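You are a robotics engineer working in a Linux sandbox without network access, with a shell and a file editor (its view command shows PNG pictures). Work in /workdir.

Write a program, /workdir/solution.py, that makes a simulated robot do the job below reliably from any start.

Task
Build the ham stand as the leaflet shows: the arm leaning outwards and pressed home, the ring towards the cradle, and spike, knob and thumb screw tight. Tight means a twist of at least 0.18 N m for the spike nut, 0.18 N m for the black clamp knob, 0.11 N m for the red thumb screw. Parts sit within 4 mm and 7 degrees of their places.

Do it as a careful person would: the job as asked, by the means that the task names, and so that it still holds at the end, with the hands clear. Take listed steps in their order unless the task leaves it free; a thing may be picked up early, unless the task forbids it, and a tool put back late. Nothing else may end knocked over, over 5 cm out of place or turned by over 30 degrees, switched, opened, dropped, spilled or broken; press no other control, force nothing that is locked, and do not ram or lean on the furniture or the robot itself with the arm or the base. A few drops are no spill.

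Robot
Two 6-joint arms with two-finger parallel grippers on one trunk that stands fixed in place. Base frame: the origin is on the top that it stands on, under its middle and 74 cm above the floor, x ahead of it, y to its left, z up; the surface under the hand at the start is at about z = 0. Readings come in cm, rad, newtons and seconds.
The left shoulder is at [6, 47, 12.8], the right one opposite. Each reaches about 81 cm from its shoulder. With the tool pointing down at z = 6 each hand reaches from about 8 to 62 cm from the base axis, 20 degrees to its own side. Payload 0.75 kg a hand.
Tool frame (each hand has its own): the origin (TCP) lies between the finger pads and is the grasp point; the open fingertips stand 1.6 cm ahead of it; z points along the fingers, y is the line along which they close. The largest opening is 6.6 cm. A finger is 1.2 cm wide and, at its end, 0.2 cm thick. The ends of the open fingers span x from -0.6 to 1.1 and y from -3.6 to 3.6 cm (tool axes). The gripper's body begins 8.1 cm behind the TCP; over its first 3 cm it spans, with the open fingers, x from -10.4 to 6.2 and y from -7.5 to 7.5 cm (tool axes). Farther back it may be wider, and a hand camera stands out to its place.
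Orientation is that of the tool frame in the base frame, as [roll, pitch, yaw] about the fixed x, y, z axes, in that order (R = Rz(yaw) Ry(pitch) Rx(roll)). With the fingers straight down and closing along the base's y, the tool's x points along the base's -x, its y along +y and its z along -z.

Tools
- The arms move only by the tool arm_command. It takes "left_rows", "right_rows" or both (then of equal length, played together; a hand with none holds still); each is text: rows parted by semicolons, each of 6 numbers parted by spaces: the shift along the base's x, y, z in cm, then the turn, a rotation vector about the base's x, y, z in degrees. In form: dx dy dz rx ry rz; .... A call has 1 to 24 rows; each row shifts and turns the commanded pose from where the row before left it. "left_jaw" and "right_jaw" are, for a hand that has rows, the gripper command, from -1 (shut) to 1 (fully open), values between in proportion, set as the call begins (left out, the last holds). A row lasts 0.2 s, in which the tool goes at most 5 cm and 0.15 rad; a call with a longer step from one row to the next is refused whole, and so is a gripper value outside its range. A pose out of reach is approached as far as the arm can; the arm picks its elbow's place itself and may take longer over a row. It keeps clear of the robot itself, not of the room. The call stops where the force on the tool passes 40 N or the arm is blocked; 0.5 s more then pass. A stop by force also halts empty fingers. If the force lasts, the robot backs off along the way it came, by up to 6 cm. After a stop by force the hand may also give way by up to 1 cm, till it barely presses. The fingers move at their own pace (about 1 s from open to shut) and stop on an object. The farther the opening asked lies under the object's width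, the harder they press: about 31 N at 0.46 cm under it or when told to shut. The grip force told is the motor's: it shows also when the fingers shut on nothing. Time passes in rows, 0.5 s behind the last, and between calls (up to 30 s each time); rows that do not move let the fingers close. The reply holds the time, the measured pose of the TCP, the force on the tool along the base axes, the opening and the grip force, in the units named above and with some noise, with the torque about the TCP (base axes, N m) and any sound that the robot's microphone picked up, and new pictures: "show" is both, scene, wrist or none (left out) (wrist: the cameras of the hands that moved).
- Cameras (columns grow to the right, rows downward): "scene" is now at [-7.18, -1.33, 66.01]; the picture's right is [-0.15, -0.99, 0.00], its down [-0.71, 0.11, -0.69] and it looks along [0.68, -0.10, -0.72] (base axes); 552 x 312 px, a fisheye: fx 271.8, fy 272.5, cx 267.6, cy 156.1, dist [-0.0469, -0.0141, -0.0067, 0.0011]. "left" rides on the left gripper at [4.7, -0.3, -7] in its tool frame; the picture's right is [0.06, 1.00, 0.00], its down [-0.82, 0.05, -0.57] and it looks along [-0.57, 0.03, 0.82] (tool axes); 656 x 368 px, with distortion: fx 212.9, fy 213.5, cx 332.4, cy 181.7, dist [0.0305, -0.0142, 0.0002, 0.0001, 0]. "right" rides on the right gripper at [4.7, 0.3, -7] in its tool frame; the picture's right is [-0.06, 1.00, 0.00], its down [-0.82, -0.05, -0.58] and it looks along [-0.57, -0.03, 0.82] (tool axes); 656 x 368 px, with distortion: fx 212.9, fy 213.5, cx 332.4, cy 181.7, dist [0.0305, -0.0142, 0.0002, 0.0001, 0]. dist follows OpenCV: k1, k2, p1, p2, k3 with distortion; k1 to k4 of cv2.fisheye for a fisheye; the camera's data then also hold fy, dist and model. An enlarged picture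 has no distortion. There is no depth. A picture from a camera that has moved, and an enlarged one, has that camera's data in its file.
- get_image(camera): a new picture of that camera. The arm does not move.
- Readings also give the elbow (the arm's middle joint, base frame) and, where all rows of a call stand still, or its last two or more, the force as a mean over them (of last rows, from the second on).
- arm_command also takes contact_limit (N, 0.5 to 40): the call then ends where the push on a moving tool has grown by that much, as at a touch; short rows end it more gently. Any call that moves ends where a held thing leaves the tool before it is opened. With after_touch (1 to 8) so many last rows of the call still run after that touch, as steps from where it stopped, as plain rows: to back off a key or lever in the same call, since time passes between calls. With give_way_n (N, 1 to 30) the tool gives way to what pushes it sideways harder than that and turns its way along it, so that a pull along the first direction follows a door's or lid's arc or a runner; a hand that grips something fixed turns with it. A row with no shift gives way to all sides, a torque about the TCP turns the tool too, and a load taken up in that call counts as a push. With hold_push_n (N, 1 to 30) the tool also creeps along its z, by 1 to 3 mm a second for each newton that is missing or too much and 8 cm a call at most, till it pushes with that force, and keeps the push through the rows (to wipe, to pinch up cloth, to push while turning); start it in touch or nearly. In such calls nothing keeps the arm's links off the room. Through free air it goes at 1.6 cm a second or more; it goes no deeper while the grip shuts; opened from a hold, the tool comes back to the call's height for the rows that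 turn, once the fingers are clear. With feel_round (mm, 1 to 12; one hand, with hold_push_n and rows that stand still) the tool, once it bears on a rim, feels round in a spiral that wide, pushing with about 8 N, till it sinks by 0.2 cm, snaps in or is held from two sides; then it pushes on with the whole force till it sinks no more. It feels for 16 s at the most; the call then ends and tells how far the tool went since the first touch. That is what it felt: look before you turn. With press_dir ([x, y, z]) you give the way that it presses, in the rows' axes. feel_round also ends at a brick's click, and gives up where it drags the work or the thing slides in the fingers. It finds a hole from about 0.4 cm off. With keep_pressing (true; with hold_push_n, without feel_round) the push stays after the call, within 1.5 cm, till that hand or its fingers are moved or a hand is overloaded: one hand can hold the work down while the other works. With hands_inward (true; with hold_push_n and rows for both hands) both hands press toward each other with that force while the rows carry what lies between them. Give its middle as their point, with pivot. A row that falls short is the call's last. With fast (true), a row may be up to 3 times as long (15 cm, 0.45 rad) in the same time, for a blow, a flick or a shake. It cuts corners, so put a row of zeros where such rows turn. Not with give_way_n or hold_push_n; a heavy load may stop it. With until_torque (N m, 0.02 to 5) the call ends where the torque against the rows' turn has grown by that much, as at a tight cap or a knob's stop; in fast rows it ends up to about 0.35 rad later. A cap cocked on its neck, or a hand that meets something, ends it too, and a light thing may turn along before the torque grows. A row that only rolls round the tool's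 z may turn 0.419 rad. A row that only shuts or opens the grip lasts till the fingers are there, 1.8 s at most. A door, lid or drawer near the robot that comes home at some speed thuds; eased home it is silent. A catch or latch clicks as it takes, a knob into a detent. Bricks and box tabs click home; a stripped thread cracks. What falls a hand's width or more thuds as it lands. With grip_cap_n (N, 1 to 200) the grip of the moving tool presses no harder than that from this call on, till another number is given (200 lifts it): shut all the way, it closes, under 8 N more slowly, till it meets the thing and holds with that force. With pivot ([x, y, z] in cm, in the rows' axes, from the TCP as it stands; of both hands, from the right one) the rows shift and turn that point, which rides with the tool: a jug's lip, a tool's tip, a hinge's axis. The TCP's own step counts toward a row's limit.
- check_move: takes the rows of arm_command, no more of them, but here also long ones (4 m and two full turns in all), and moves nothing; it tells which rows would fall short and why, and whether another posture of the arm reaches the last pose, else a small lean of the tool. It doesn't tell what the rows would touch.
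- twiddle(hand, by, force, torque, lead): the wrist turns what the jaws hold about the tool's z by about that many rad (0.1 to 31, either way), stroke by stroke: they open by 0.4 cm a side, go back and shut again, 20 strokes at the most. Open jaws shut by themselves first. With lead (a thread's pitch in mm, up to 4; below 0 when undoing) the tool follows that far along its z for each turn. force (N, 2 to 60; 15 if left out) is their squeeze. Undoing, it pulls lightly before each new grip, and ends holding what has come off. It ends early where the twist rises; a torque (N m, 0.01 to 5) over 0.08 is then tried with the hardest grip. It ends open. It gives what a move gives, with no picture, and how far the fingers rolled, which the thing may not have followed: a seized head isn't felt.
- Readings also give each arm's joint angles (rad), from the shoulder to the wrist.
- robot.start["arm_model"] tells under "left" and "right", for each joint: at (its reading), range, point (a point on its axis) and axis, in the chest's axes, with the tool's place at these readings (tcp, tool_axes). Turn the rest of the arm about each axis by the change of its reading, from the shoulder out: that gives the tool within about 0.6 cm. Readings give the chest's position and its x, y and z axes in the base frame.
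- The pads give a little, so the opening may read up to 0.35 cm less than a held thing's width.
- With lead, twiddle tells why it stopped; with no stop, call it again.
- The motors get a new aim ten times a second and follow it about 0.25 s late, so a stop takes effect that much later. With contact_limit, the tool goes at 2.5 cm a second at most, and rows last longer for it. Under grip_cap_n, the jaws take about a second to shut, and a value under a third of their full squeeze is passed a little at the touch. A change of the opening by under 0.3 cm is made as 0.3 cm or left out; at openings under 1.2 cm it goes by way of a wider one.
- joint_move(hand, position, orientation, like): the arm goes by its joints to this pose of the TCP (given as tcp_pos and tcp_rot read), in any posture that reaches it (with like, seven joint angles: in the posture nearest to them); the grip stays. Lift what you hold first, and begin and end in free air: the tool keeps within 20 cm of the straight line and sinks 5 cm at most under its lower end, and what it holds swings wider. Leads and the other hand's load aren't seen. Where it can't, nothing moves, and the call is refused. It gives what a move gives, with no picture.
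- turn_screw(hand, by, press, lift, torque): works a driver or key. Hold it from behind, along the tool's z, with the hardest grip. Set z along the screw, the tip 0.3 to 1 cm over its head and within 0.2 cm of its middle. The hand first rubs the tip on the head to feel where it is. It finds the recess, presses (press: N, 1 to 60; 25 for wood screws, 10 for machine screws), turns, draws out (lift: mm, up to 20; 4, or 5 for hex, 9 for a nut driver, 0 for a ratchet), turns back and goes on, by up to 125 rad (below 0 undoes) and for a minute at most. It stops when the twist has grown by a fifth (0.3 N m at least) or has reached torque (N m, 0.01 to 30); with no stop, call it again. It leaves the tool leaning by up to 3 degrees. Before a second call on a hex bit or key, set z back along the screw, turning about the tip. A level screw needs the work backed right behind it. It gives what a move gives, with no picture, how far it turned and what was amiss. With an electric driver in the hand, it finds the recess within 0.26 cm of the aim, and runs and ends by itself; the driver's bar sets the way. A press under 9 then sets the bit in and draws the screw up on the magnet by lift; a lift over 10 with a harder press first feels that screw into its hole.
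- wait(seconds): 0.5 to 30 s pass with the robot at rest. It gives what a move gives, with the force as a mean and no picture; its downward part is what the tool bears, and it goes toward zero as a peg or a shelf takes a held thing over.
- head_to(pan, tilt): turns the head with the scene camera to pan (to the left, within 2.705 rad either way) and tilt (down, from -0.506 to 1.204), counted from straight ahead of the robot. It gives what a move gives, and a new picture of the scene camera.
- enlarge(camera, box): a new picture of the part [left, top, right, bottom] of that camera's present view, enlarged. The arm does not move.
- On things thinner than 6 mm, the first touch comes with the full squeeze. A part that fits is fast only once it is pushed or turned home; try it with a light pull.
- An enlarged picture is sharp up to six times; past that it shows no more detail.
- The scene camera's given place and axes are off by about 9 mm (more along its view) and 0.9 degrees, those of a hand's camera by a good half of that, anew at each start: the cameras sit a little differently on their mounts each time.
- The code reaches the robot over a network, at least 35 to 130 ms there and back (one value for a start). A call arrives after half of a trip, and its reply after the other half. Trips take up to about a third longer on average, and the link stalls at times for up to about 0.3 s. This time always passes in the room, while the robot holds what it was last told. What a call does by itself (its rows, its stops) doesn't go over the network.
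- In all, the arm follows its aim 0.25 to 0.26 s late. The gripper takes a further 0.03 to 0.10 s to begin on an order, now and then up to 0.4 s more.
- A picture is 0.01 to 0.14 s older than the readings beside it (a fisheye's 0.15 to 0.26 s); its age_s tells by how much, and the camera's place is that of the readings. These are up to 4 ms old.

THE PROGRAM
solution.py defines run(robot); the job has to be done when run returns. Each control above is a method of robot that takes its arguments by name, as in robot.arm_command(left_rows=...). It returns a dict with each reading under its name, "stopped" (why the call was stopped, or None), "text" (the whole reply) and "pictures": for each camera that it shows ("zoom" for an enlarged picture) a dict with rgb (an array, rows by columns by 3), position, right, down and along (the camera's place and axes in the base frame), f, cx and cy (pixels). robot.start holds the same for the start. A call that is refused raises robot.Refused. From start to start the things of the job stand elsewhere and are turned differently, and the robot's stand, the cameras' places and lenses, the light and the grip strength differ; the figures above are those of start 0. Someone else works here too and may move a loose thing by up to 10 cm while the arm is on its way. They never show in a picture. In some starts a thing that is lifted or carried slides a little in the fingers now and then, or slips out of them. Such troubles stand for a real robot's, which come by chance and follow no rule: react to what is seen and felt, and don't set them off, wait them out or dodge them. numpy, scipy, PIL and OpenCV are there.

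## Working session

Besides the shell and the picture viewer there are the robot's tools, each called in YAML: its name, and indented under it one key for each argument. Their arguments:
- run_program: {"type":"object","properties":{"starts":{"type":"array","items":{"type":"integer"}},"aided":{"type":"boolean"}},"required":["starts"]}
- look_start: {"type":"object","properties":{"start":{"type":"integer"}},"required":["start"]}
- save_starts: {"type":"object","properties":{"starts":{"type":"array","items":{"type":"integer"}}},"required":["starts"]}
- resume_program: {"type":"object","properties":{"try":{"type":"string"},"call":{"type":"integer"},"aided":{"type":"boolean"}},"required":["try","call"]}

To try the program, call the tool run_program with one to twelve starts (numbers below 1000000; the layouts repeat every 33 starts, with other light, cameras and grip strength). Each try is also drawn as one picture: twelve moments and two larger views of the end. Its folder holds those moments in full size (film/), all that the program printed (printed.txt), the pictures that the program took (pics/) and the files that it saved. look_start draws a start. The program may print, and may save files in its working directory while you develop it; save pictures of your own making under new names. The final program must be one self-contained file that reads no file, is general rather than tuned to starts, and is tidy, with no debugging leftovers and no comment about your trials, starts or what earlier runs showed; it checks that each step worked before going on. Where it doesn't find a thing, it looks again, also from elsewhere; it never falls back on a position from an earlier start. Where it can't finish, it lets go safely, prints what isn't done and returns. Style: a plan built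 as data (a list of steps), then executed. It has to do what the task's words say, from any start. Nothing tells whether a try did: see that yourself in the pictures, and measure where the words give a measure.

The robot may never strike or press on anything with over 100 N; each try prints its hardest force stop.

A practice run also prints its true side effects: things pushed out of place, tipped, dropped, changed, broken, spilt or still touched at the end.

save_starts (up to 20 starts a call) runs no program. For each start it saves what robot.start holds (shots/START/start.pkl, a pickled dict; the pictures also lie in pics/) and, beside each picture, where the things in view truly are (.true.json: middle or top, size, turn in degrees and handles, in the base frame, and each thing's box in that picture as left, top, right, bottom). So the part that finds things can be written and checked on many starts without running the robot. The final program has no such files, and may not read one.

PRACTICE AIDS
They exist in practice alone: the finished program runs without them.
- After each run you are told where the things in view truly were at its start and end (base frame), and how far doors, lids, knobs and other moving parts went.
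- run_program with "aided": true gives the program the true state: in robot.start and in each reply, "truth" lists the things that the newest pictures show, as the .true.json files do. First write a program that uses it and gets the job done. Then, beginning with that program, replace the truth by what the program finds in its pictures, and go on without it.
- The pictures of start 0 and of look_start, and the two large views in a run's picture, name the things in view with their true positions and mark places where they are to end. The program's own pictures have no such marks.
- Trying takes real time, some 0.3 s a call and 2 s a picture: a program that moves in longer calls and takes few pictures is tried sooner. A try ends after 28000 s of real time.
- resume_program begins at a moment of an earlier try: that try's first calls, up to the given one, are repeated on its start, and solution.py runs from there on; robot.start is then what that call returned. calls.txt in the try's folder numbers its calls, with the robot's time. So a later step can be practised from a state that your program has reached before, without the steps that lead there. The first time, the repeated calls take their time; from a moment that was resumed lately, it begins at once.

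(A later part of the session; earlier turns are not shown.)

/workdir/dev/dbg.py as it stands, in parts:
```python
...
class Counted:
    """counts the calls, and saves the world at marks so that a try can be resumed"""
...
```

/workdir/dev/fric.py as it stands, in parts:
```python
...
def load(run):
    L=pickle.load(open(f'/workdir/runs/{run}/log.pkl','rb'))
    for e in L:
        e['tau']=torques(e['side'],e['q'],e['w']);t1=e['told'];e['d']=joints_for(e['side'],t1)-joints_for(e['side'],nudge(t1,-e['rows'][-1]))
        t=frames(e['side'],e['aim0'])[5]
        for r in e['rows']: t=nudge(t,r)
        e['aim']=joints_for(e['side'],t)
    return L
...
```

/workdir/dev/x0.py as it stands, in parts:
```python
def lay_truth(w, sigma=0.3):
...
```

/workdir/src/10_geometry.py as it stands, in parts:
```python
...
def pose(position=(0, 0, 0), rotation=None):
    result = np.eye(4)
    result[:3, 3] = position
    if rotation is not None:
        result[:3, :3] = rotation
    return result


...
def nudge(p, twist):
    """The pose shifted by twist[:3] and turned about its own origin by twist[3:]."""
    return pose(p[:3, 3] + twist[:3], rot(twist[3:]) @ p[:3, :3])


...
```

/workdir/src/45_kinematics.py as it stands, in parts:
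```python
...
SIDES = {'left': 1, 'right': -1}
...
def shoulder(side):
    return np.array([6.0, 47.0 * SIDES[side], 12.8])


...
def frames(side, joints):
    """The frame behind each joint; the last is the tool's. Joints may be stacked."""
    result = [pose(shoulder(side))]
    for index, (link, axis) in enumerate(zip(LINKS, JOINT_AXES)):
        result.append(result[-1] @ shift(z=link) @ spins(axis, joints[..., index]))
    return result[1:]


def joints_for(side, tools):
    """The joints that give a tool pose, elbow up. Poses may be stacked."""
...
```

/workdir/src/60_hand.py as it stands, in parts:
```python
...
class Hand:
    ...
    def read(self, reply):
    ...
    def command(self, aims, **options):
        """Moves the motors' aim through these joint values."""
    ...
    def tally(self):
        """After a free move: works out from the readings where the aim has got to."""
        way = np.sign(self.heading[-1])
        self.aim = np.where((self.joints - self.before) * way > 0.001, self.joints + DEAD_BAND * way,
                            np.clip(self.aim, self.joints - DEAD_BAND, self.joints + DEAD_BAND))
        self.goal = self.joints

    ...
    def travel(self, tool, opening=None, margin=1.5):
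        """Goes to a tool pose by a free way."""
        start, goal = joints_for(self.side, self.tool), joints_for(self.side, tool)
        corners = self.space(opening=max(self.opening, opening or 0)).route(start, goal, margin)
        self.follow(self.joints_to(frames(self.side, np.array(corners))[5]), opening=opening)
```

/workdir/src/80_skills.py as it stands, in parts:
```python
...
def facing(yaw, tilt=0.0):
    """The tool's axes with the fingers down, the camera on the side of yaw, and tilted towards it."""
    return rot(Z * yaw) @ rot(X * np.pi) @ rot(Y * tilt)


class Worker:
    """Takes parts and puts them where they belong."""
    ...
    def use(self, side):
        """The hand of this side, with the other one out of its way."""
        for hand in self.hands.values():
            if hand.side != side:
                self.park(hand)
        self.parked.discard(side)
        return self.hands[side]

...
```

```bash
cd /workdir && cat dev/dbg.py dev/x0.py dev/x1.py dev/plantest.py dev/build.sh dev/tools.py dev/lay.py dev/mont.py dev/top.py
```

```text
# ---- development aids (not part of the final program)
import pickle, time, json, os
np.set_printoptions(precision=2, suppress=True, linewidth=220)
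SHOTS = [0]; CALLS = [0]; KEEP = False
class Counted:
    """counts the calls, and saves the world at marks so that a try can be resumed"""
    def __init__(self, robot): self.r = robot; self.start = robot.start; self.Refused = robot.Refused
    def __getattr__(self, n):
        f = getattr(self.r, n)
        def g(**k):
            CALLS[0] += 1; r = f(**k); self.last = r
            if r.get('stopped'): print('   STOPPED', r['stopped'])
            return r
        return g
def mark(w, tag):
    d = dict(world=w.world.__dict__, belief=w.belief.__dict__, hands={s: {k: v for k, v in h.__dict__.items() if k not in ('robot', 'world', 'reply')} for s, h in w.hands.items()},
             wide={c: v.__dict__ for c, v in w.eyes.wide.items()}, extra={k: v for k, v in w.__dict__.items() if k not in ('robot', 'world', 'belief', 'hands', 'eyes')}, calls=CALLS[0], shots=SHOTS[0])
    d['world'] = {k: v for k, v in d['world'].items() if k != 'belief'}
    d['world']['seats'] = {n: s.__dict__ for n, s in w.world.seats.items()}
    pickle.dump(d, open(f'mark_{CALLS[0]}.pkl', 'wb')); print(f'== mark {CALLS[0]}: {tag}')
def restore(w, path):
    d = pickle.load(open(path, 'rb')); w.world.__dict__.update(d['world']); w.belief.__dict__.update(d['belief']); w.__dict__.update(d['extra'])
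    w.world.seats = {n: Seat(**s) for n, s in w.world.seats.items()}
    for s, h in w.hands.items(): h.__dict__.update(d['hands'][s])
    for c, v in d['wide'].items(): w.eyes.wide[c] = View.__new__(View); w.eyes.wide[c].__dict__.update(v)
    CALLS[0] = d['calls']; SHOTS[0] = d['shots']
_match = Eyes.match
def match_dbg(self, view, shape, chain, blockers, *a, **k):
    prior = self.world.belief.locate(chain); r = _match(self, view, shape, chain, blockers, *a, **k)
    name = next((n for n, kind in KINDS.items() if kind.shape is shape), 'fingers')
    if not hasattr(view, 'n'):
        SHOTS[0] += 1; view.n = SHOTS[0]; view.im = (255 * (view.rgb[..., ::-1] / 255.) ** .7).astype('uint8'); view.k = 0
    if r is not None:
        ch = r.update[2]
        print(f'   #{view.n} {view.source} {name} sup {r.support:.2f} surp {r.surprise:.1f} d', ch[:3], (ch[3:] / DEG).round(1))
        p = nudge(prior, ch); pts, _ = view.outline(shape, p, blockers, count=250)
        for a in view.project(apply(p, pts)):
            cv2.circle(view.im, (int(round(a[0] * 16)), int(round(a[1] * 16))), 12, [(255, 255, 0), (255, 0, 255), (0, 255, 255), (0, 255, 0)][view.k % 4], -1, cv2.LINE_AA, 4)
        view.k += 1; cv2.putText(view.im, f'#{view.n} {name} {r.support:.2f} {r.surprise:.1f}', (3, 14 * view.k), 0, .45, (255, 0, 0), 1)
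        pickle.dump(dict(rgb=view.rgb, focal=view.focal, middle=view.middle, dist=view.dist, fisheye=view.fisheye, camera=view.camera, place=p, prior=prior, cov=r.update[1], name=name, source=view.source,
                         carrier=dict(self.world.carrier), places={n: self.world.place(n) for n in list(self.world.carrier) + list(SIDES)}, joints=dict(self.world.joints), openings=dict(self.world.openings)), open(f'v{view.n:03d}_{name}.pkl', 'wb')) if KEEP else None
    cv2.imwrite(f'v{view.n:03d}.jpg', view.im)
    return r
Eyes.match = match_dbg
def start_truth():
    s = int(os.getcwd().split('start')[-1].split('_')[0]) % 33
    return {t['name'].split()[-1]: t for c in ('scene', 'left', 'right') for t in json.load(open(f'/workdir/shots/{s}/pics/000_{c}.true.json'))['things']}
def show(h):
    t=h.berth.place@h.spin@h.grasp.tool
    return '%s(%s%2.0f,%3.0f t%2.0f)'%(h.side[0],h.berth.seat.carrier[0]+' ' if h.berth.seat else '',*t[:2,3],np.degrees(np.arccos(np.clip(-t[2,2],-1,1))))
LOG = []
_send = Hand.send
def send_dbg(self, rows, opening=None, **o):
    before = dict(q0=self.joints, aim0=self.aim); r = _send(self, rows, opening, **o); p = self.reply; s = self.side
    LOG.append(dict(before, n=CALLS[0], side=s, rows=np.array(rows), opening=opening, o=o, q=self.joints, goal=self.goal, told=self.told, stopped=r, held=self.world.held_by(s),
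                    w=np.r_[p[s + '_force'], p[s + '_ft_torque']], mean=p.get(s + '_mean force'), op=self.opening))
    return r
Hand.send = send_dbg
def dump(): pickle.dump(LOG, open('log.pkl', 'wb'))
def extra_text(r): return ' | '.join(l for l in r['text'].split('\n') if not l.startswith(('left_', 'right_', 'clock', 'chest', 'head')))
def lay_truth(w, sigma=0.3):
    world = w.world
    for n, t in start_truth().items():
        if n == 'leaflet':
            f = pose(np.r_[t['centre'][:2], 0], rot(Z * (t['yaw'] + 90) * DEG))
            world.furniture += [box(19.3 * (1 - k / 4), 42, 0, 26.5 * (k + 1) / 4, 19.3 * k / 8, f) for k in range(4)]
            continue
        k = KINDS[n]; up = Z if t['tilt'] < 45 else leaning(103) if n == 'screw' else Y
        world.lay(n, k.rest(up, np.array(t['centre'][:2]), t['yaw'] * DEG), sigma, 2 * DEG, (0.3 if up is Z else 1.5) * DEG)
def calibrate(w):
    rng = np.random.default_rng(0)
    for s in SIDES: w.eyes.observe_fingers(w.eyes.wide[s])
    for s in SIDES:
        h = w.use(s); n = 0; base = w.world.place('base')
        while n < 4:
            target = apply(base, [rng.uniform(-12, 12), 0, 2]); R = rot(np.r_[rng.normal(0, .4, 2), 0]) @ facing(rng.uniform(0, 6.28))
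            tool = pose(target - R @ (np.array([4.7, 0, -7]) + rng.uniform(20, 26) * unit(np.array([-.4, 0, .9]))), R); q = joints_for(s, tool)
            if leeway(q) < .1 or h.space().room(q) < 2.9: continue
            h.travel(tool, margin=3); n += 1
            v = w.eyes.shoot(s); w.eyes.observe(v, 'base')
            if n < 3: w.eyes.observe_fingers(v)
    w.park(h)
    for n in ('nut',):
        c = apply(w.world.place(n), KINDS[n].shape.centre); v = w.eyes.shoot('scene', c[None], 5); k = KINDS[n]
        G = seek(k.shape, [k.rest(Y, c[:2], a) for a in np.arange(0, 6.28, .15)], v, 2)
        p = max((fit(k.shape, g, spread(.8, (.03, .03, .2)), [v]) for g in G), key=lambda r: r[2])[0]
        w.world.lay(n, k.rest(Y, c[:2], heading(k.settled(p, Y)[:3, 0])), .3, 8 * DEG, 1.5 * DEG)
def bring(w, name, stop=False):
    seat = SEATS[name]
    for _ in range(8):
        holds = plan_holds(w.world, name, [seat_berth(w.world, seat)])
        print(name, 'plan', ' '.join(show(h) for h in holds[w.world.carrier[name] in SIDES:]))
        if w.world.carrier[name] not in SIDES:
            w.pick(name, holds[0]); mark(w, 'picked ' + name); continue
        tool = w.put(name, holds[1]); hand = w.hands[holds[1].side]
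        if holds[1].berth.seat is seat and stop: return hand, holds[1], tool
        w.let_go(hand, name, holds[1]); mark(w, 'put ' + name)
        if holds[1].berth.seat is seat: return
def run(robot):
    w = Worker(Counted(robot)); lay_truth(w); calibrate(w); mark(w, 'calibrated')
    try:
        for n in ('dish', 'spacer', 'cradle'): bring(w, n)
        hand, hold, tool = bring(w, 'nut', True); mark(w, 'nut on stud')
        for by, torque in ((3, 0.3), (25, 0.3), (25, 0.3)):
            r = w.robot.twiddle(hand=hand.side, by=by, force=20, torque=torque, lead=1.25); hand.read(r); hand.aim = hand.goal = hand.joints
            print(extra_text(r)); w.note('nut', SEATS['nut'], 'twiddled')
            v = w.eyes.shoot(hand.side, apply(w.world.place('nut'), KINDS['nut'].cloud), 2); w.eyes.observe(v, 'cradle')
    except Trouble as e:
        print('TROUBLE', repr(e))
    dump()
exec(open('/workdir/dev/tools.py').read())
def truth(s): return {t['name'].split()[-1]: t for c in ('scene', 'left', 'right') for t in json.load(open(f'/workdir/shots/{s}/pics/000_{c}.true.json'))['things']}
def leaflet_boxes(c,yaw):
    f=pose(np.r_[c[:2],0],rot(Z*(yaw+90)*DEG))
    return [box(19.3*(1-k/4),42,0,26.5*(k+1)/4,19.3*k/8,f) for k in range(4)]
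def world_of(s):
    w=World()
    for n,t in truth(s).items():
        if n=='leaflet': w.furniture+=leaflet_boxes(t['centre'],t['yaw']);continue
        k=KINDS[n];up=Z if t['tilt']<45 else leaning(103) if n=='screw' else Y
        w.lay(n,k.rest(up,np.array(t['centre'][:2]),t['yaw']*DEG),.3,2*DEG)
    return w
def show(h):
    t=h.berth.place@h.spin@h.grasp.tool
    return '%s(%s%2.0f,%3.0f t%2.0f)'%(h.side[0],h.berth.seat.carrier[0]+' ' if h.berth.seat else '',*t[:2,3],np.degrees(np.arccos(np.clip(-t[2,2],-1,1))))
def assemble(w,s):
    for n,seat in SEATS.items():
        t0=time.time()
        try: r=' '.join(show(h) for h in plan_holds(w,n,[seat_berth(w,seat)]))
        except Trouble as e: r='FAIL'
        print(s,n,r,'%.1fs'%(time.time()-t0),flush=True)
        w.carrier[n]=seat.carrier;w.belief.put(n,seat.place,spread(.03,.01));w.seats[n]=seat
if __name__=='__main__':
    for s in map(int,sys.argv[1:]): assemble(world_of(s),s)
#!/bin/bash
# usage: build.sh [dev files appended after src]
cd /workdir; cat src/*.py "$@" > solution.py; python -m py_compile solution.py && wc -l solution.py; rm -rf __pycache__
import glob,pickle,sys,json,time
for f in sorted(glob.glob('/workdir/src/*.py')): exec(compile(open(f).read(),f,'exec'))
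np.set_printoptions(precision=3, suppress=True, linewidth=200)
def draw(view,items,k=1,gamma=0.7,crop=None,blockers=()):
    im=(255*(view.rgb[...,::-1]/255.)**gamma).astype('uint8');im=cv2.resize(im,None,fx=k,fy=k,interpolation=cv2.INTER_CUBIC)
    allp=[]
    for i,(s,p) in enumerate(items):
        pts,_=view.outline(s,p,blockers,count=500);u=(view.project(apply(p,pts))+.5)*k-.5;allp.append(u)
        for a in u: cv2.circle(im,(int(round(a[0]*16)),int(round(a[1]*16))),10,[(255,255,0),(255,0,255),(0,255,255),(0,255,0)][i%4],-1,cv2.LINE_AA,4)
    if crop is not None and len(np.vstack(allp)):
        u=np.vstack(allp);lo=np.maximum(u.min(0)-crop,0).astype(int);hi=(u.max(0)+crop).astype(int);im=im[lo[1]:hi[1],lo[0]:hi[0]]
    return im
def sheet(name,ims,cols,h=None):
    if h: ims=[cv2.resize(i,(max(1,int(i.shape[1]*h/i.shape[0])),h),interpolation=cv2.INTER_AREA if h<i.shape[0] else cv2.INTER_CUBIC) for i in ims]
    rows=[]
    for k in range(0,len(ims),cols):
        H=max(i.shape[0] for i in ims[k:k+cols]);rows.append(np.hstack([np.pad(i,((0,H-i.shape[0]),(0,2),(0,0))) for i in ims[k:k+cols]]))
    W=max(r.shape[1] for r in rows);cv2.imwrite(name,np.vstack([np.pad(r,((0,2),(0,W-r.shape[1]),(0,0))) for r in rows]))
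def label(im,t,y=14):
    cv2.putText(im,t,(3,y),0,0.45,(0,0,0),3);cv2.putText(im,t,(3,y),0,0.45,(0,255,255),1);return im
def close(n,run='006_start0'): return View(pickle.load(open(f'/workdir/runs/{run}/{n}.pkl','rb'))[0])
def ortho(view,plane,x0,x1,y0,y1,k=60,gamma=.6):
    """picture rectified onto the xy plane of a pose, with a cm grid"""
    xs=np.arange(x0,x1,1/k);ys=np.arange(y1,y0,-1/k);g=np.stack(np.meshgrid(xs,ys),-1);P=apply(plane,np.dstack([g,0*g[...,0]]))
    im=(255*(view.sample(view.project(P),view.rgb)[...,::-1]/255.)**gamma).astype('uint8').copy()
    for x in range(int(np.ceil(x0)),int(x1)+1):
        for y in range(int(np.ceil(y0)),int(y1)+1): cv2.drawMarker(im,(int(round((x-x0)*k)),int(round((y1-y)*k))),(255,255,0),0,7)
        cv2.putText(im,str(x),(int((x-x0)*k)-4,12),0,.4,(0,255,255),1)
    for y in range(int(np.ceil(y0)),int(y1)+1): cv2.putText(im,str(y),(2,int((y1-y)*k)+4),0,.4,(0,255,255),1)
    return im
def saved(f):
    d=pickle.load(open(f,'rb'));c=d['camera']
    v=View(dict(rgb=d['rgb'],f=d['focal'][0],fy=d['focal'][1],cx=d['middle'][0],cy=d['middle'][1],dist=d['dist'],model='fisheye' if d['fisheye'] else '',position=c[:3,3],right=c[:3,0],down=c[:3,1],along=c[:3,2]))
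    w=World();w.joints=d['joints'];w.openings=d['openings'];w.carrier=d['carrier'];w.place=lambda n:d['places'][n]
    return v,d,w
import json,pickle,numpy as np
from collections import defaultdict
T=defaultdict(dict)
for s in range(33):
    for c in ['scene','left','right']:
        for t in json.load(open(f'shots/{s}/pics/000_{c}.true.json'))['things']:
            T[s][t['name']]=t
L=np.array([6,47]);R=np.array([6,-47])
if __name__=='__main__':
  for s in range(33):
    b=T[s]['slate stand base'];c=np.array(b['centre'][:2]);a=np.radians(b['yaw']);u=np.array([np.cos(a),np.sin(a)])
    st=c-12*u;so=c+14*u
    d=lambda p:'%2.0f/%2.0f'%(np.linalg.norm(p-L),np.linalg.norm(p-R))
    print('%2d'%s,'yaw%5.0f'%b['yaw'],'stud',st.round().astype(int),d(st),'sock',so.round().astype(int),d(so),'|',' '.join(n.split()[-1][:4]+' '+d(np.array(t['centre'][:2])) for n,t in sorted(T[s].items(),key=lambda x:x[0].split()[-1]) if n not in('slate stand base','leaflet')))
  for n in T[0]:
    P=np.array([T[s][n]['centre'] for s in range(33) if n in T[s]])
    print(n,P.min(0),P.max(0),{tuple(T[s][n]['size'])+(T[s][n]['tilt'],) for s in range(33) if n in T[s]})
import sys,cv2,numpy as np
out,cols,size=sys.argv[1],int(sys.argv[2]),int(sys.argv[3]);fs=sys.argv[4:]
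ims=[]
for f in fs:
    im=cv2.imread(f)
    if im is None: continue
    k=size/im.shape[0];im=cv2.resize(im,None,fx=k,fy=k,interpolation=cv2.INTER_AREA if k<1 else cv2.INTER_CUBIC)
    cv2.putText(im,f.split('/')[-1][:-4],(3,14),0,0.5,(0,255,255),1);ims.append(im)
rows=[np.hstack([cv2.resize(i,(i.shape[1],size)) for i in ims[k:k+cols]]) for k in range(0,len(ims),cols)]
W=max(r.shape[1] for r in rows)
cv2.imwrite(out,np.vstack([np.pad(r,((0,0),(0,W-r.shape[1]),(0,0))) for r in rows]))
exec(open('/workdir/dev/tools.py').read())
import json
def truth(s): return {t['name'].split()[-1]: t for c in ('scene', 'left', 'right') for t in json.load(open(f'/workdir/shots/{s}/pics/000_{c}.true.json'))['things']}
def top(T,k=2.2):
    im=np.full((int(85*k),int(150*k),3),255,'uint8');px=lambda p:(int((75-p[1])*k),int((75-p[0])*k))
    for s in SIDES:
        cv2.circle(im,px(shoulder(s)),int(10*k),(0,0,0),1);cv2.circle(im,px(shoulder(s)),int(55*k),(200,200,200),1)
    for n,t in T.items():
        a=np.radians(t['yaw']);c=np.array(t['centre'][:2]);R=rot(Z*a)[:2,:2]
        if n=='leaflet': P=np.array(oblong(42,19.3,0))[:,:2]@R.T+c
        else:
            kd=KINDS[n];up=Z if t['tilt']<45 else leaning(102) if n=='screw' else Y
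            P=cv2.convexHull(apply(kd.rest(up,c,a),kd.cloud)[:,:2].astype('f4'))[:,0]
        cv2.polylines(im,[np.array([px(p) for p in P])],True,(0,0,200) if n in('screw',) else (0,0,0),1)
        if n=='base': cv2.circle(im,px(c-11*R[:,0]),3,(255,0,0),-1);cv2.drawMarker(im,px(c+13.5*R[:,0]),(0,128,0),3,6)
        else: cv2.putText(im,n[:2],px(c+[2,-2]),0,.35,(200,0,200),1)
    return im
if __name__=='__main__':
    sheet('tmp/a.png',[label(top(truth(s)),str(s)) for s in range(33)],5)
```

View /workdir/start0/pics/000_scene.png

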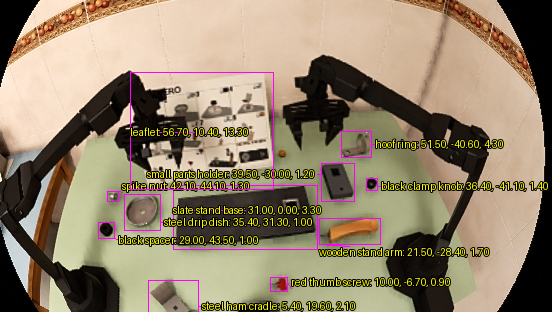

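```bash
cd /workdir && python dev/top.py && ls runs && ls runs/016_start8 | head -80 && cat runs/016_start8/printed.txt | tail -80
```

```text
003_start11
004_start0
005_start0
006_start0
007_start0
008_start31
010_start0
010_start14
010_start2
010_start8
011_start25
011_start31
011_start4
012_start31
012_start4
013_start4
014_start0
014_start9
015_start8
016_start8
calls.txt
film
film.png
log.pkl
mark_103.pkl
mark_116.pkl
mark_140.pkl
mark_151.pkl
mark_159.pkl
mark_175.pkl
mark_184.pkl
mark_194.pkl
mark_202.pkl
mark_35.pkl
mark_49.pkl
mark_70.pkl
mark_80.pkl
pics
printed.txt
solution.py
v001.jpg
v002.jpg
v003.jpg
v004.jpg
v005.jpg
v006.jpg
v007.jpg
v008.jpg
v009.jpg
v010.jpg
v011.jpg
v012.jpg
v013.jpg
v014.jpg
v015.jpg
v016.jpg
v017.jpg
v018.jpg
v019.jpg
v020.jpg
v021.jpg
v022.jpg
v023.jpg
v024.jpg
v025.jpg
v026.jpg
v027.jpg
v028.jpg
v029.jpg
v030.jpg
v031.jpg
v032.jpg
v033.jpg
v034.jpg
v035.jpg
v036.jpg
v037.jpg
v038.jpg
v039.jpg
v040.jpg
v041.jpg
v042.jpg
spacer plan l(32, 44 t 0) l(b 26, 11 t 0)
   #16 left spacer sup 0.73 surp 2.5 d [-0.12  0.   -0.25] [-0.1 -1.4  0.2]
   #17 left spacer sup 0.68 surp 1.3 d [-0.04  0.03  0.04] [-0.   0.1  0.4]
   #18 left spacer sup 0.68 surp 0.4 d [ 0.01 -0.01  0.02] [-0.2  0.9 -0.2]
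== mark 80: picked spacer
spacer plan l(b 26, 11 t 1)
   #19 left spacer sup 0.69 surp 1.1 d [ 0.05 -0.   -0.04] [-0.2 -1.  -0.1]
   #19 left base sup 0.80 surp 1.8 d [ 0.16 -0.   -0.05] [-0.   0.2  0.1]
   #19 left dish sup 0.96 surp 3.0 d [ 0.02 -0.02  0.22] [-0.3 -0.2 -0. ]
   spacer over gate [0.03 0.03 4.24] axis [-0.2  0. ] yaw 149.8 F [-2.0, 2.8, 0.0] [-0.16, -0.2, -0.03] op 4.1
   spacer through gate 3.45 [-0.06 -0.05  3.65] axis [-0.  -0.1] yaw 150.4 F [1.4, -1.7, 4.9] [0.13, 0.17, 0.01] op 4.1
   STOPPED stopped in row 3 (left hand): it sank and bears again, or is held from two sides; the commanded pose is now the measured one
   spacer felt [ 0.03  0.07 -0.41] axis [-0.5 -0.6] yaw 151.3 F [-0.7, 0.0, 2.7] [0.19, -0.13, -0.05] op 4.02
   spacer over gate [-0.02 -0.13  3.1 ] axis [0.1 0. ] yaw 149.6 F [6.0, -11.7, -2.3] [-0.25, -0.03, 0.08] op 4.02
   spacer through gate 2.36 [0.07 0.13 2.62] axis [-0.7 -0.5] yaw 150.4 F [0.8, -2.6, 2.7] [0.14, -0.02, -0.08] op 4.02
   spacer felt [ 0.11  0.17 -0.4 ] axis [-0.2  0.1] yaw 150.9 F [-7.7, 14.5, 9.6] [0.08, -0.05, 0.15] op 4.02
   spacer down [ 0.11  0.17 -0.4 ] axis [-0.1 -0.2] yaw 150.4 F [1.7, -1.3, 4.1] [-0.17, 0.16, 0.12] op 4.02
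   #20 left spacer sup 0.73 surp 1.8 d [ 0.05 -0.03  0.15] [ 0.  -0.   0.1]
== mark 103: put spacer
cradle plan l( 1, 19 t10) l(b 26, 11 t10)
   #21 left cradle sup 0.74 surp 0.9 d [-0.03 -0.02 -0.09] [-0.2 -0.3  0.4]
   #22 left cradle sup 0.70 surp 0.9 d [ 0.02 -0.03  0.01] [-0.1  0.   0.1]
   #23 left cradle sup 0.84 surp 0.4 d [ 0.03 -0.01  0.04] [-0.   0.1  0.3]
== mark 116: picked cradle
cradle plan l(b 26, 11 t10)
   #24 left cradle sup 0.77 surp 0.7 d [-0.02 -0.   -0.07] [0.2 0.2 0.1]
   #24 left base sup 0.73 surp 1.6 d [ 0.07  0.04 -0.09] [0.2 0.2 0.1]
   #24 left dish sup 0.94 surp 1.3 d [-0.07 -0.    0.03] [-0.1  0.1  0.1]
   #24 left spacer sup 0.86 surp 1.8 d [0.09 0.01 0.03] [-0.1 -0.3 -0.1]
   cradle over gate [0.03 0.04 2.15] axis [-0.  -0.2] yaw -179.7 F [-2.7, 6.1, -6.0] [-0.03, 0.08, 0.05] op 4.95
   cradle through gate 1.45 [ 0.21 -0.01  1.65] axis [-0.4 -0.2] yaw 179.7 F [0.3, -1.7, 3.8] [0.25, 0.0, 0.0] op 4.95
   cradle over gate [ 0.03 -0.03  1.1 ] axis [-0.1 -0. ] yaw -180.0 F [5.3, -12.7, -4.6] [-0.19, -0.12, -0.04] op 4.95
   cradle through gate 0.36 [0.1  0.13 0.74] axis [-0.9 -0.2] yaw 179.9 F [1.6, -4.0, 1.1] [0.21, 0.18, 0.07] op 4.95
   STOPPED stopped in row 3 (left hand): it sank and bears again, or is held from two sides; the commanded pose is now the measured one
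   cradle felt [-0.03  0.08  0.09] axis [-1.  -0.7] yaw 179.9 F [-0.4, 1.2, 2.7] [0.15, -0.08, 0.0] op 4.95
   cradle down [-0.05  0.04  0.07] axis [-0.3 -0.3] yaw 179.7 F [-4.2, 10.5, 3.9] [-0.06, -0.3, -0.09] op 4.95
   #25 left cradle sup 0.73 surp 1.9 d [-0.01  0.04  0.16] [-0.1 -0.3 -0.4]
== mark 140: put cradle
nut plan l(46, 29 t10) l(47, 57 t10) l(48, 57 t45) l(37, 56 t45) l(36, 56 t 0) l(b 26, 11 t 0)
   #26 left nut sup 0.70 surp 1.0 d [-0.04  0.01  0.11] [-0.4 -0.6  1.1]
   #27 left nut sup 0.67 surp 1.0 d [-0.02 -0.01  0.02] [ 0.3 -1.1  0.1]
   #28 left nut sup 0.64 surp 1.0 d [-0.03 -0.03  0.06] [ 0.  -2.2 -0.2]
== mark 151: picked nut
nut plan l(47, 57 t10) l(48, 57 t45) l(23, 32 t45) l(22, 32 t 0) l(b 26, 11 t 0)
   #29 left nut sup 0.59 surp 1.8 d [ 0.06 -0.01 -0.02] [-0.   0.2  0.3]
   #30 left nut sup 0.58 surp 1.8 d [-0.35 -0.15  0.12] [-0.3 -0.2 -0.2]
== mark 159: put nut
nut plan l(48, 56 t45) l(23, 32 t45) l(22, 32 t 0) l(b 26, 11 t 0)
   #31 left nut sup 0.70 surp 1.6 d [-0.03 -0.15  0.03] [-0.5 -0.2  0.6]
   #32 left nut sup 0.70 surp 1.0 d [ 0.03  0.   -0.01] [-0.2 -0.2  0.3]
   #33 left nut sup 0.86 surp 0.5 d [-0.04  0.04 -0.02] [ 0.4 -0.8  0.3]
== mark 175: picked nut
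nut plan l(37, 56 t45) l(36, 56 t 0) l(b 26, 11 t 0)
   #34 left nut sup 0.75 surp 0.4 d [ 0.   -0.    0.02] [ 0.   0.2 -0.6]
   #35 left nut sup 0.82 surp 2.3 d [0.03 0.   0.23] [-0.3  0.7  0.3]
== mark 184: put nut
nut plan l(36, 56 t 0) l(b 26, 11 t 0)
   #36 left nut sup 0.68 surp 1.5 d [-0.03 -0.04  0.07] [ 0.2 -0.8  0.4]
   #37 left nut sup 0.70 surp 1.6 d [ 0.01 -0.04  0.01] [ 0.2 -0.9  0.1]
   #38 left nut sup 0.73 surp 0.7 d [-0.02  0.02  0.01] [ 0.4 -1.2 -1.6]
== mark 194: picked nut
nut plan l(b 26, 11 t 1)
   #39 left nut sup 0.86 surp 0.7 d [-0.01  0.01 -0.07] [-0.1 -0.1 -0.2]
   #39 left base sup 0.80 surp 1.6 d [ 0.08 -0.03 -0.08] [-0.1  0.   0. ]
   #39 left dish sup 0.98 surp 1.2 d [-0.01 -0.01  0.08] [-0.1 -0.   0. ]
   #39 left cradle sup 0.71 surp 1.4 d [0.   0.03 0.07] [-0.2  0.1  0.1]
   nut over gate [0.04 0.01 1.42] axis [-0.   0.3] yaw -30.0 F [6.5, -13.5, -1.1] [0.24, -0.01, -0.01] op 2.42
   nut through gate 0.65 [-0.01 -0.02  0.97] axis [-0.2 -0.3] yaw -30.0 F [3.6, -4.6, 8.7] [0.06, 0.3, 0.06] op 2.42
   nut felt [ 0.03 -0.01  0.83] axis [-1.9 -1.4] yaw -29.2 F [-0.6, 2.1, 3.3] [-0.39, -0.07, 0.01] op 2.46
== mark 202: nut on stud
fingers rolled: 3.002 | strokes: 2
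   nut twiddled [-0.19 -0.03  0.56] axis [0. 1.] yaw 158.3 F [0.8, -0.5, 4.6] [-0.26, -0.03, 0.09] op 3.86
   #40 left cradle sup 0.75 surp 1.6 d [-0.02 -0.03  0.04] [ 0.5  0.3 -0.1]
   STOPPED the arm has no room for the strokes
fingers rolled: 1.344 | strokes: 4 | stopped: the arm has no room for the strokes
   nut twiddled [-0.21 -0.21  0.52] axis [1.  1.8] yaw 135.3 F [-2.6, 5.1, 0.8] [-0.26, -0.05, 0.11] op 2.5
   #41 left cradle sup 0.81 surp 1.0 d [-0.   -0.01 -0.02] [ 0.2  0.1 -0.1]
fingers rolled: 8.43 | strokes: 4
   nut twiddled [-0.37 -0.38  0.12] axis [0.7 0.6] yaw 144.1 F [3.8, -6.6, 1.6] [0.25, 0.01, -0.06] op 6.59
   #42 left cradle sup 0.81 surp 2.2 d [-0.02  0.    0.01] [ 0.2  0.2 -0.5]
```

View /workdir/tmp/a.png

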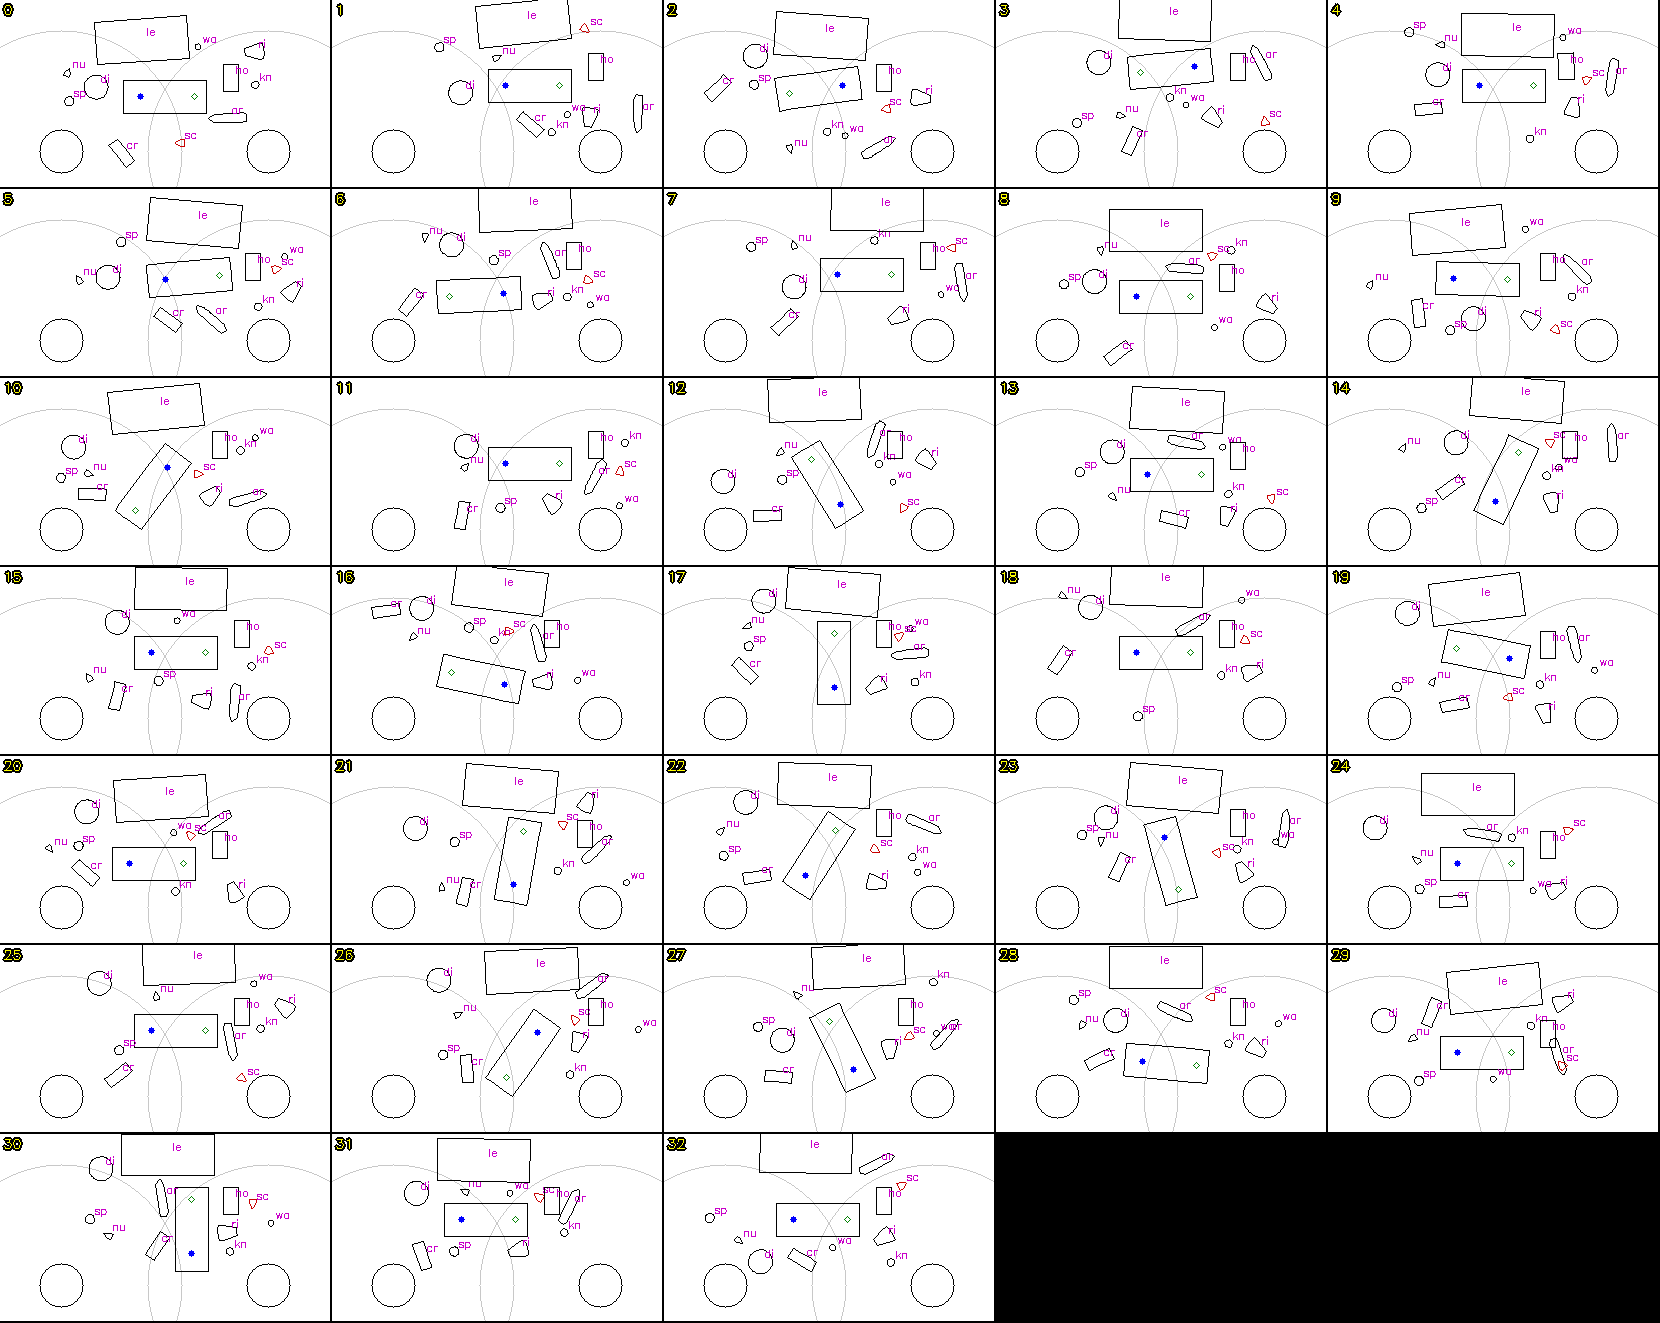

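```bash
cd /workdir && cat > dev/band.py <<'E'
exec(open('/workdir/dev/tools.py').read())
R=[[] for _ in range(6)];S=[[] for _ in range(6)]
for run in sys.argv[1:]:
    L=pickle.load(open(f'runs/{run}/log.pkl','rb'))
    for side in SIDES:
        l=[e for e in L if e['side']==side]
        last=np.zeros(6)
        for e in l:
            t=frames(side,e['aim0'])[5];A=[e['aim0']]
            for r in e['rows']: t=nudge(t,r);A.append(joints_for(side,t))
            A=np.array(A);d=np.diff(A,axis=0);dq=e['q']-e['q0'];da=A[-1]-A[0]
            free=not e['stopped'] and not e['o']
            for j in range(6):
                if free and len(d)<6 and abs(da[j])<.12 and abs(dq[j])>.0015 and (np.sign(d[:,j])!=-np.sign(da[j])).all() and last[j]:
                    (R if last[j]!=np.sign(da[j]) else S)[j].append((da[j]-dq[j])*np.sign(da[j])*1000)
                if abs(dq[j])>.0015: last[j]=np.sign(d[-1,j]) if free else 0
                elif abs(da[j])>.002: last[j]=0
for j in range(6):
    print(j,'reverse n',len(R[j]),np.percentile(R[j] or [0],[15,50,85]).round(1),' same n',len(S[j]),np.percentile(S[j] or [0],[15,50,85]).round(1))
E
ls runs/015_start8/log.pkl; python dev/band.py 016_start8; python dev/band.py 015_start8
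```

```text
0 reverse n 33 [0.9 4.3 6.7]  same n 27 [-2.9 -0.2  3.4]
1 reverse n 16 [18.2 24.1 32.8]  same n 49 [-3.3 -0.1  3.5]
2 reverse n 16 [ 8.4 11.3 19.7]  same n 47 [-3.9 -1.5  3. ]
3 reverse n 43 [0.3 4.3 8. ]  same n 32 [-3.3  2.2  6.8]
4 reverse n 34 [1.4 4.9 9. ]  same n 52 [-5.6 -0.3  4.7]
5 reverse n 62 [0.1 4.3 9.3]  same n 30 [-3.6 -1.1  6.7]ls: cannot access 'runs/015_start8/log.pkl': No such file or directory
Traceback (most recent call last):
  File "/workdir/dev/band.py", line 4, in <module>
    L=pickle.load(open(f'runs/{run}/log.pkl','rb'))
                  ~~~~^^^^^^^^^^^^^^^^^^^^^^^^^^^^
FileNotFoundError: [Errno 2] No such file or directory: 'runs/015_start8/log.pkl'
```

```bash
cd /workdir && cat > dev/x2.py <<'E'
def run(robot):
    w = Worker(Counted(robot)); lay_truth(w); out = []
    for s in SIDES:
        h = w.use(s)
        for r, z, tilt in ((25, 30, 0), (35, 12, 0), (45, 12, 0), (53, 12, 0), (45, 25, 0), (58, 12, -.5)):
            a = -SIDES[s] * 1.0
            try: h.travel(pose(shoulder(s) * [1, 1, 0] + [r * np.cos(a), r * np.sin(a), z], facing(a + np.pi, -tilt)))
            except Trouble as e: print(e); continue
            loss = []
            for k in range(7):
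                d = (-1) ** k * np.array([.015, -.04, .03, .015, .015, .015]); q0 = h.joints
                h.command([h.aim + d]); loss.append((d - (h.joints - q0)) * np.sign(d) * 500)
            h.heading = np.sign(d)[None]; h.before = q0; h.tally()
            print(s, r, z, h.joints, np.mean(loss[1:], 0).round(1), np.std(loss[1:], 0).round(1))
E
dev/build.sh dev/dbg.py dev/x0.py dev/x2.py
```

```text
1516 solution.py
```

run_program:
  starts: [8,4]

```text
start 8: the program ran to its end; ended at 104 s after 109 calls; force stops 0; side effects: none; picture: runs/017_start8/film.png
truly, at the start (base frame, cm): slate stand base middle [26.0, 0.0, 3.3], turned -90.0 degrees; steel drip dish middle [32.9, 30.2, 1.0], turned -88.0 degrees; black spacer middle [31.7, 44.1, 1.0], turned 86.0 degrees; steel ham cradle middle [0.5, 19.5, 2.1], turned 37.0 degrees; hoof ring middle [22.2, -48.4, 4.3], turned -127.0 degrees; thick brass washer middle [12.1, -24.3, 0.5], turned 120.0 degrees; spike nut middle [46.6, 27.5, 1.3], turned -82.0 degrees; wooden stand arm middle [39.1, -10.6, 1.7], turned 164.0 degrees; black clamp knob middle [47.1, -32.0, 1.4], turned -60.0 degrees; red thumb screw middle [44.8, -23.8, 0.9], turned -158.0 degrees; leaflet middle [56.1, 2.2, 13.3], turned -90.0 degrees; small parts holder middle [34.5, -30.0, 1.2], turned 180.0 degrees
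truly, at the end (base frame, cm): slate stand base middle [26.0, 0.0, 3.3], turned -90.0 degrees; steel drip dish middle [32.9, 30.2, 1.0], turned -88.0 degrees; black spacer middle [31.7, 44.1, 1.0], turned 86.0 degrees; steel ham cradle middle [0.5, 19.5, 2.1], turned 37.0 degrees; hoof ring middle [22.2, -48.4, 4.3], turned -127.0 degrees; thick brass washer middle [12.1, -24.3, 0.5], turned 120.0 degrees; spike nut middle [46.6, 27.5, 1.3], turned -82.0 degrees; wooden stand arm middle [39.1, -10.6, 1.7], turned 164.0 degrees; black clamp knob middle [47.1, -32.0, 1.4], turned -60.0 degrees; red thumb screw middle [44.8, -23.8, 0.9], turned -158.0 degrees; small parts holder middle [34.5, -30.0, 1.2], turned 180.0 degrees; leaflet middle [56.1, 2.2, 13.3], turned -90.0 degrees
left 25 30 [-0.99 -0.19  1.5  -0.    1.82  0.02] [1.2 7.6 9.8 5.  3.6 0.5] [1.3 0.8 1.  1.1 1.1 0.4]
left 35 12 [-0.99  0.21  1.73  0.01  1.22  0.02] [ 1.4 11.3  9.7  4.3  3.8 -0.3] [1.3 0.8 1.5 1.3 1.9 2.1]
left 45 12 [-0.99  0.52  1.29  0.01  1.35  0.01] [ 2.7 12.5  6.9  1.8  5.8  4.4] [1.4 0.8 0.7 1.6 0.9 1.7]
left 53 12 [-0.99  0.84  0.75  0.01  1.57 -0.  ] [ 1.3 16.7  9.8  3.   3.   2.8] [0.6 2.2 3.7 1.3 3.1 1.6]
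left 45 25 [-0.99  0.5   0.85  0.    1.79  0.01] [-0.1 13.7 10.6  5.3  2.3 -0. ] [0.7 1.  2.2 1.1 1.9 0.8]
left 58 12 [-0.99  1.14  0.36  0.02  2.19  0.02] [ 1.4 10.1 -4.3  2.7  9.3  1.9] [0.5 2.4 3.7 1.6 2.2 1.8]
right 25 30 [ 1.02 -0.16  1.49  0.01  1.81  0.01] [2.6 6.9 9.6 3.2 3.4 4. ] [1.3 1.3 1.  2.  1.  2.1]
right 35 12 [1.01 0.21 1.74 0.01 1.21 0.02] [ 1.5 11.4  9.6  4.4  3.8 -0.6] [0.6 1.5 1.9 0.7 2.8 1.2]
right 45 12 [1.01 0.53 1.29 0.   1.35 0.  ] [ 0.4 13.8  9.6  5.5  3.1  1.8] [0.2 0.7 1.4 0.4 1.2 0.4]
right 53 12 [1.01 0.83 0.78 0.01 1.55 0.01] [ 0.4 13.8  4.6  4.1  6.4  1.3] [0.9 0.9 1.3 0.9 2.1 1.1]
right 45 25 [1.01 0.5  0.85 0.01 1.8  0.01] [ 1.5 12.8  8.2  4.4  4.5  1.4] [1.  2.6 3.6 1.2 2.9 1. ]
right 58 12 [1.01 1.15 0.35 0.01 2.19 0.01] [-0.6 12.1 -0.8  6.5  8.6  4.6] [0.4 2.1 4.1 0.7 2.1 0.5]

start 4: the program ran to its end; ended at 110 s after 110 calls; force stops 0; side effects: none; picture: runs/017_start4/film.png
truly, at the start (base frame, cm): slate stand base middle [36.0, -5.0, 3.3], turned -90.0 degrees; steel drip dish middle [41.0, 25.1, 1.0], turned -68.0 degrees; black spacer middle [60.3, 38.1, 1.0], turned 122.0 degrees; steel ham cradle middle [25.5, 29.4, 2.1], turned -175.0 degrees; hoof ring middle [26.3, -36.5, 4.3], turned -10.0 degrees; thick brass washer middle [58.0, -31.8, 0.5], turned 26.0 degrees; spike nut middle [54.8, 24.0, 1.3], turned 173.0 degrees; wooden stand arm middle [39.6, -53.8, 1.7], turned -111.0 degrees; black clamp knob middle [11.9, -16.9, 1.4], turned -111.0 degrees; red thumb screw middle [38.8, -43.0, 0.9], turned -158.0 degrees; small parts holder middle [44.8, -33.2, 1.2], turned -178.0 degrees; leaflet middle [59.0, -6.7, 13.3], turned -91.0 degrees
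truly, at the end (base frame, cm): slate stand base middle [36.0, -5.0, 3.3], turned -90.0 degrees; steel drip dish middle [41.0, 25.1, 1.0], turned -68.0 degrees; black spacer middle [60.3, 38.1, 1.0], turned 122.0 degrees; steel ham cradle middle [25.5, 29.4, 2.1], turned -175.0 degrees; hoof ring middle [26.3, -36.5, 4.3], turned -10.0 degrees; thick brass washer middle [58.0, -31.8, 0.5], turned 26.0 degrees; spike nut middle [54.8, 24.0, 1.3], turned 173.0 degrees; wooden stand arm middle [39.6, -53.8, 1.7], turned -111.0 degrees; black clamp knob middle [11.9, -16.9, 1.4], turned -111.0 degrees; leaflet middle [59.0, -6.7, 13.3], turned -91.0 degrees; small parts holder middle [44.8, -33.2, 1.2], turned -178.0 degrees
left 25 30 [-0.98 -0.18  1.51 -0.    1.82  0.03] [2.5 7.4 9.6 4.1 2.9 1.7] [2.1 1.4 1.3 1.1 1.4 2. ]
left 35 12 [-1.    0.21  1.73  0.02  1.21 -0.  ] [1.8 9.6 7.5 3.7 4.6 3.1] [1.3 1.3 1.2 1.8 1.9 1. ]
left 45 12 [-0.98  0.52  1.29  0.    1.34  0.01] [ 1.4 12.3  7.5  3.9  4.3  3.4] [0.8 1.8 2.8 1.  2.4 0.8]
left 53 12 [-0.99  0.83  0.77  0.01  1.56  0.01] [ 1.8 18.1 12.   4.  -0.8  2.5] [0.9 2.4 3.2 1.2 2.1 0.7]
left 45 25 [-0.99  0.49  0.86  0.01  1.78  0.01] [ 2.5 13.4 10.1  3.   2.7  2. ] [0.9 3.3 4.3 1.6 2.5 0.5]
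left 58 12 [-1.    1.15  0.33  0.01  2.19  0.  ] [ 2.6 10.4 -6.   5.2 10.3  2.7] [2.2 5.2 7.  1.4 1.8 2.3]
right 25 30 [ 1.03 -0.16  1.49  0.01  1.81  0.03] [2.4 7.4 8.  4.5 4.5 1.8] [1.8 1.  1.9 0.7 1.4 2.1]
right 35 12 [1.01 0.21 1.74 0.   1.21 0.  ] [ 2.3 10.5  8.4  4.4  4.1  0. ] [1.5 1.5 2.1 2.5 1.8 3.7]
right 45 12 [1.02 0.53 1.27 0.01 1.36 0.03] [ 1.6 12.4  7.1  3.2  5.4  3.1] [0.8 1.4 1.1 0.9 1.8 1. ]
right 53 12 [1.01 0.82 0.79 0.01 1.54 0.  ] [ 1.5 14.2  5.7  3.1  3.9  2.5] [0.6 2.4 4.1 0.9 3.6 0.7]
right 45 25 [1.01 0.51 0.84 0.01 1.8  0.01] [ 1.  10.6  3.6  4.1  6.6  0.9] [2.  2.  3.3 1.4 1.4 1.2]
right 58 12 [1.01 1.16 0.38 0.01 2.18 0.01] [-0.8 13.6  3.3  5.   4.2  2.9] [1.3 2.9 4.6 1.6 1.8 2.5]
```

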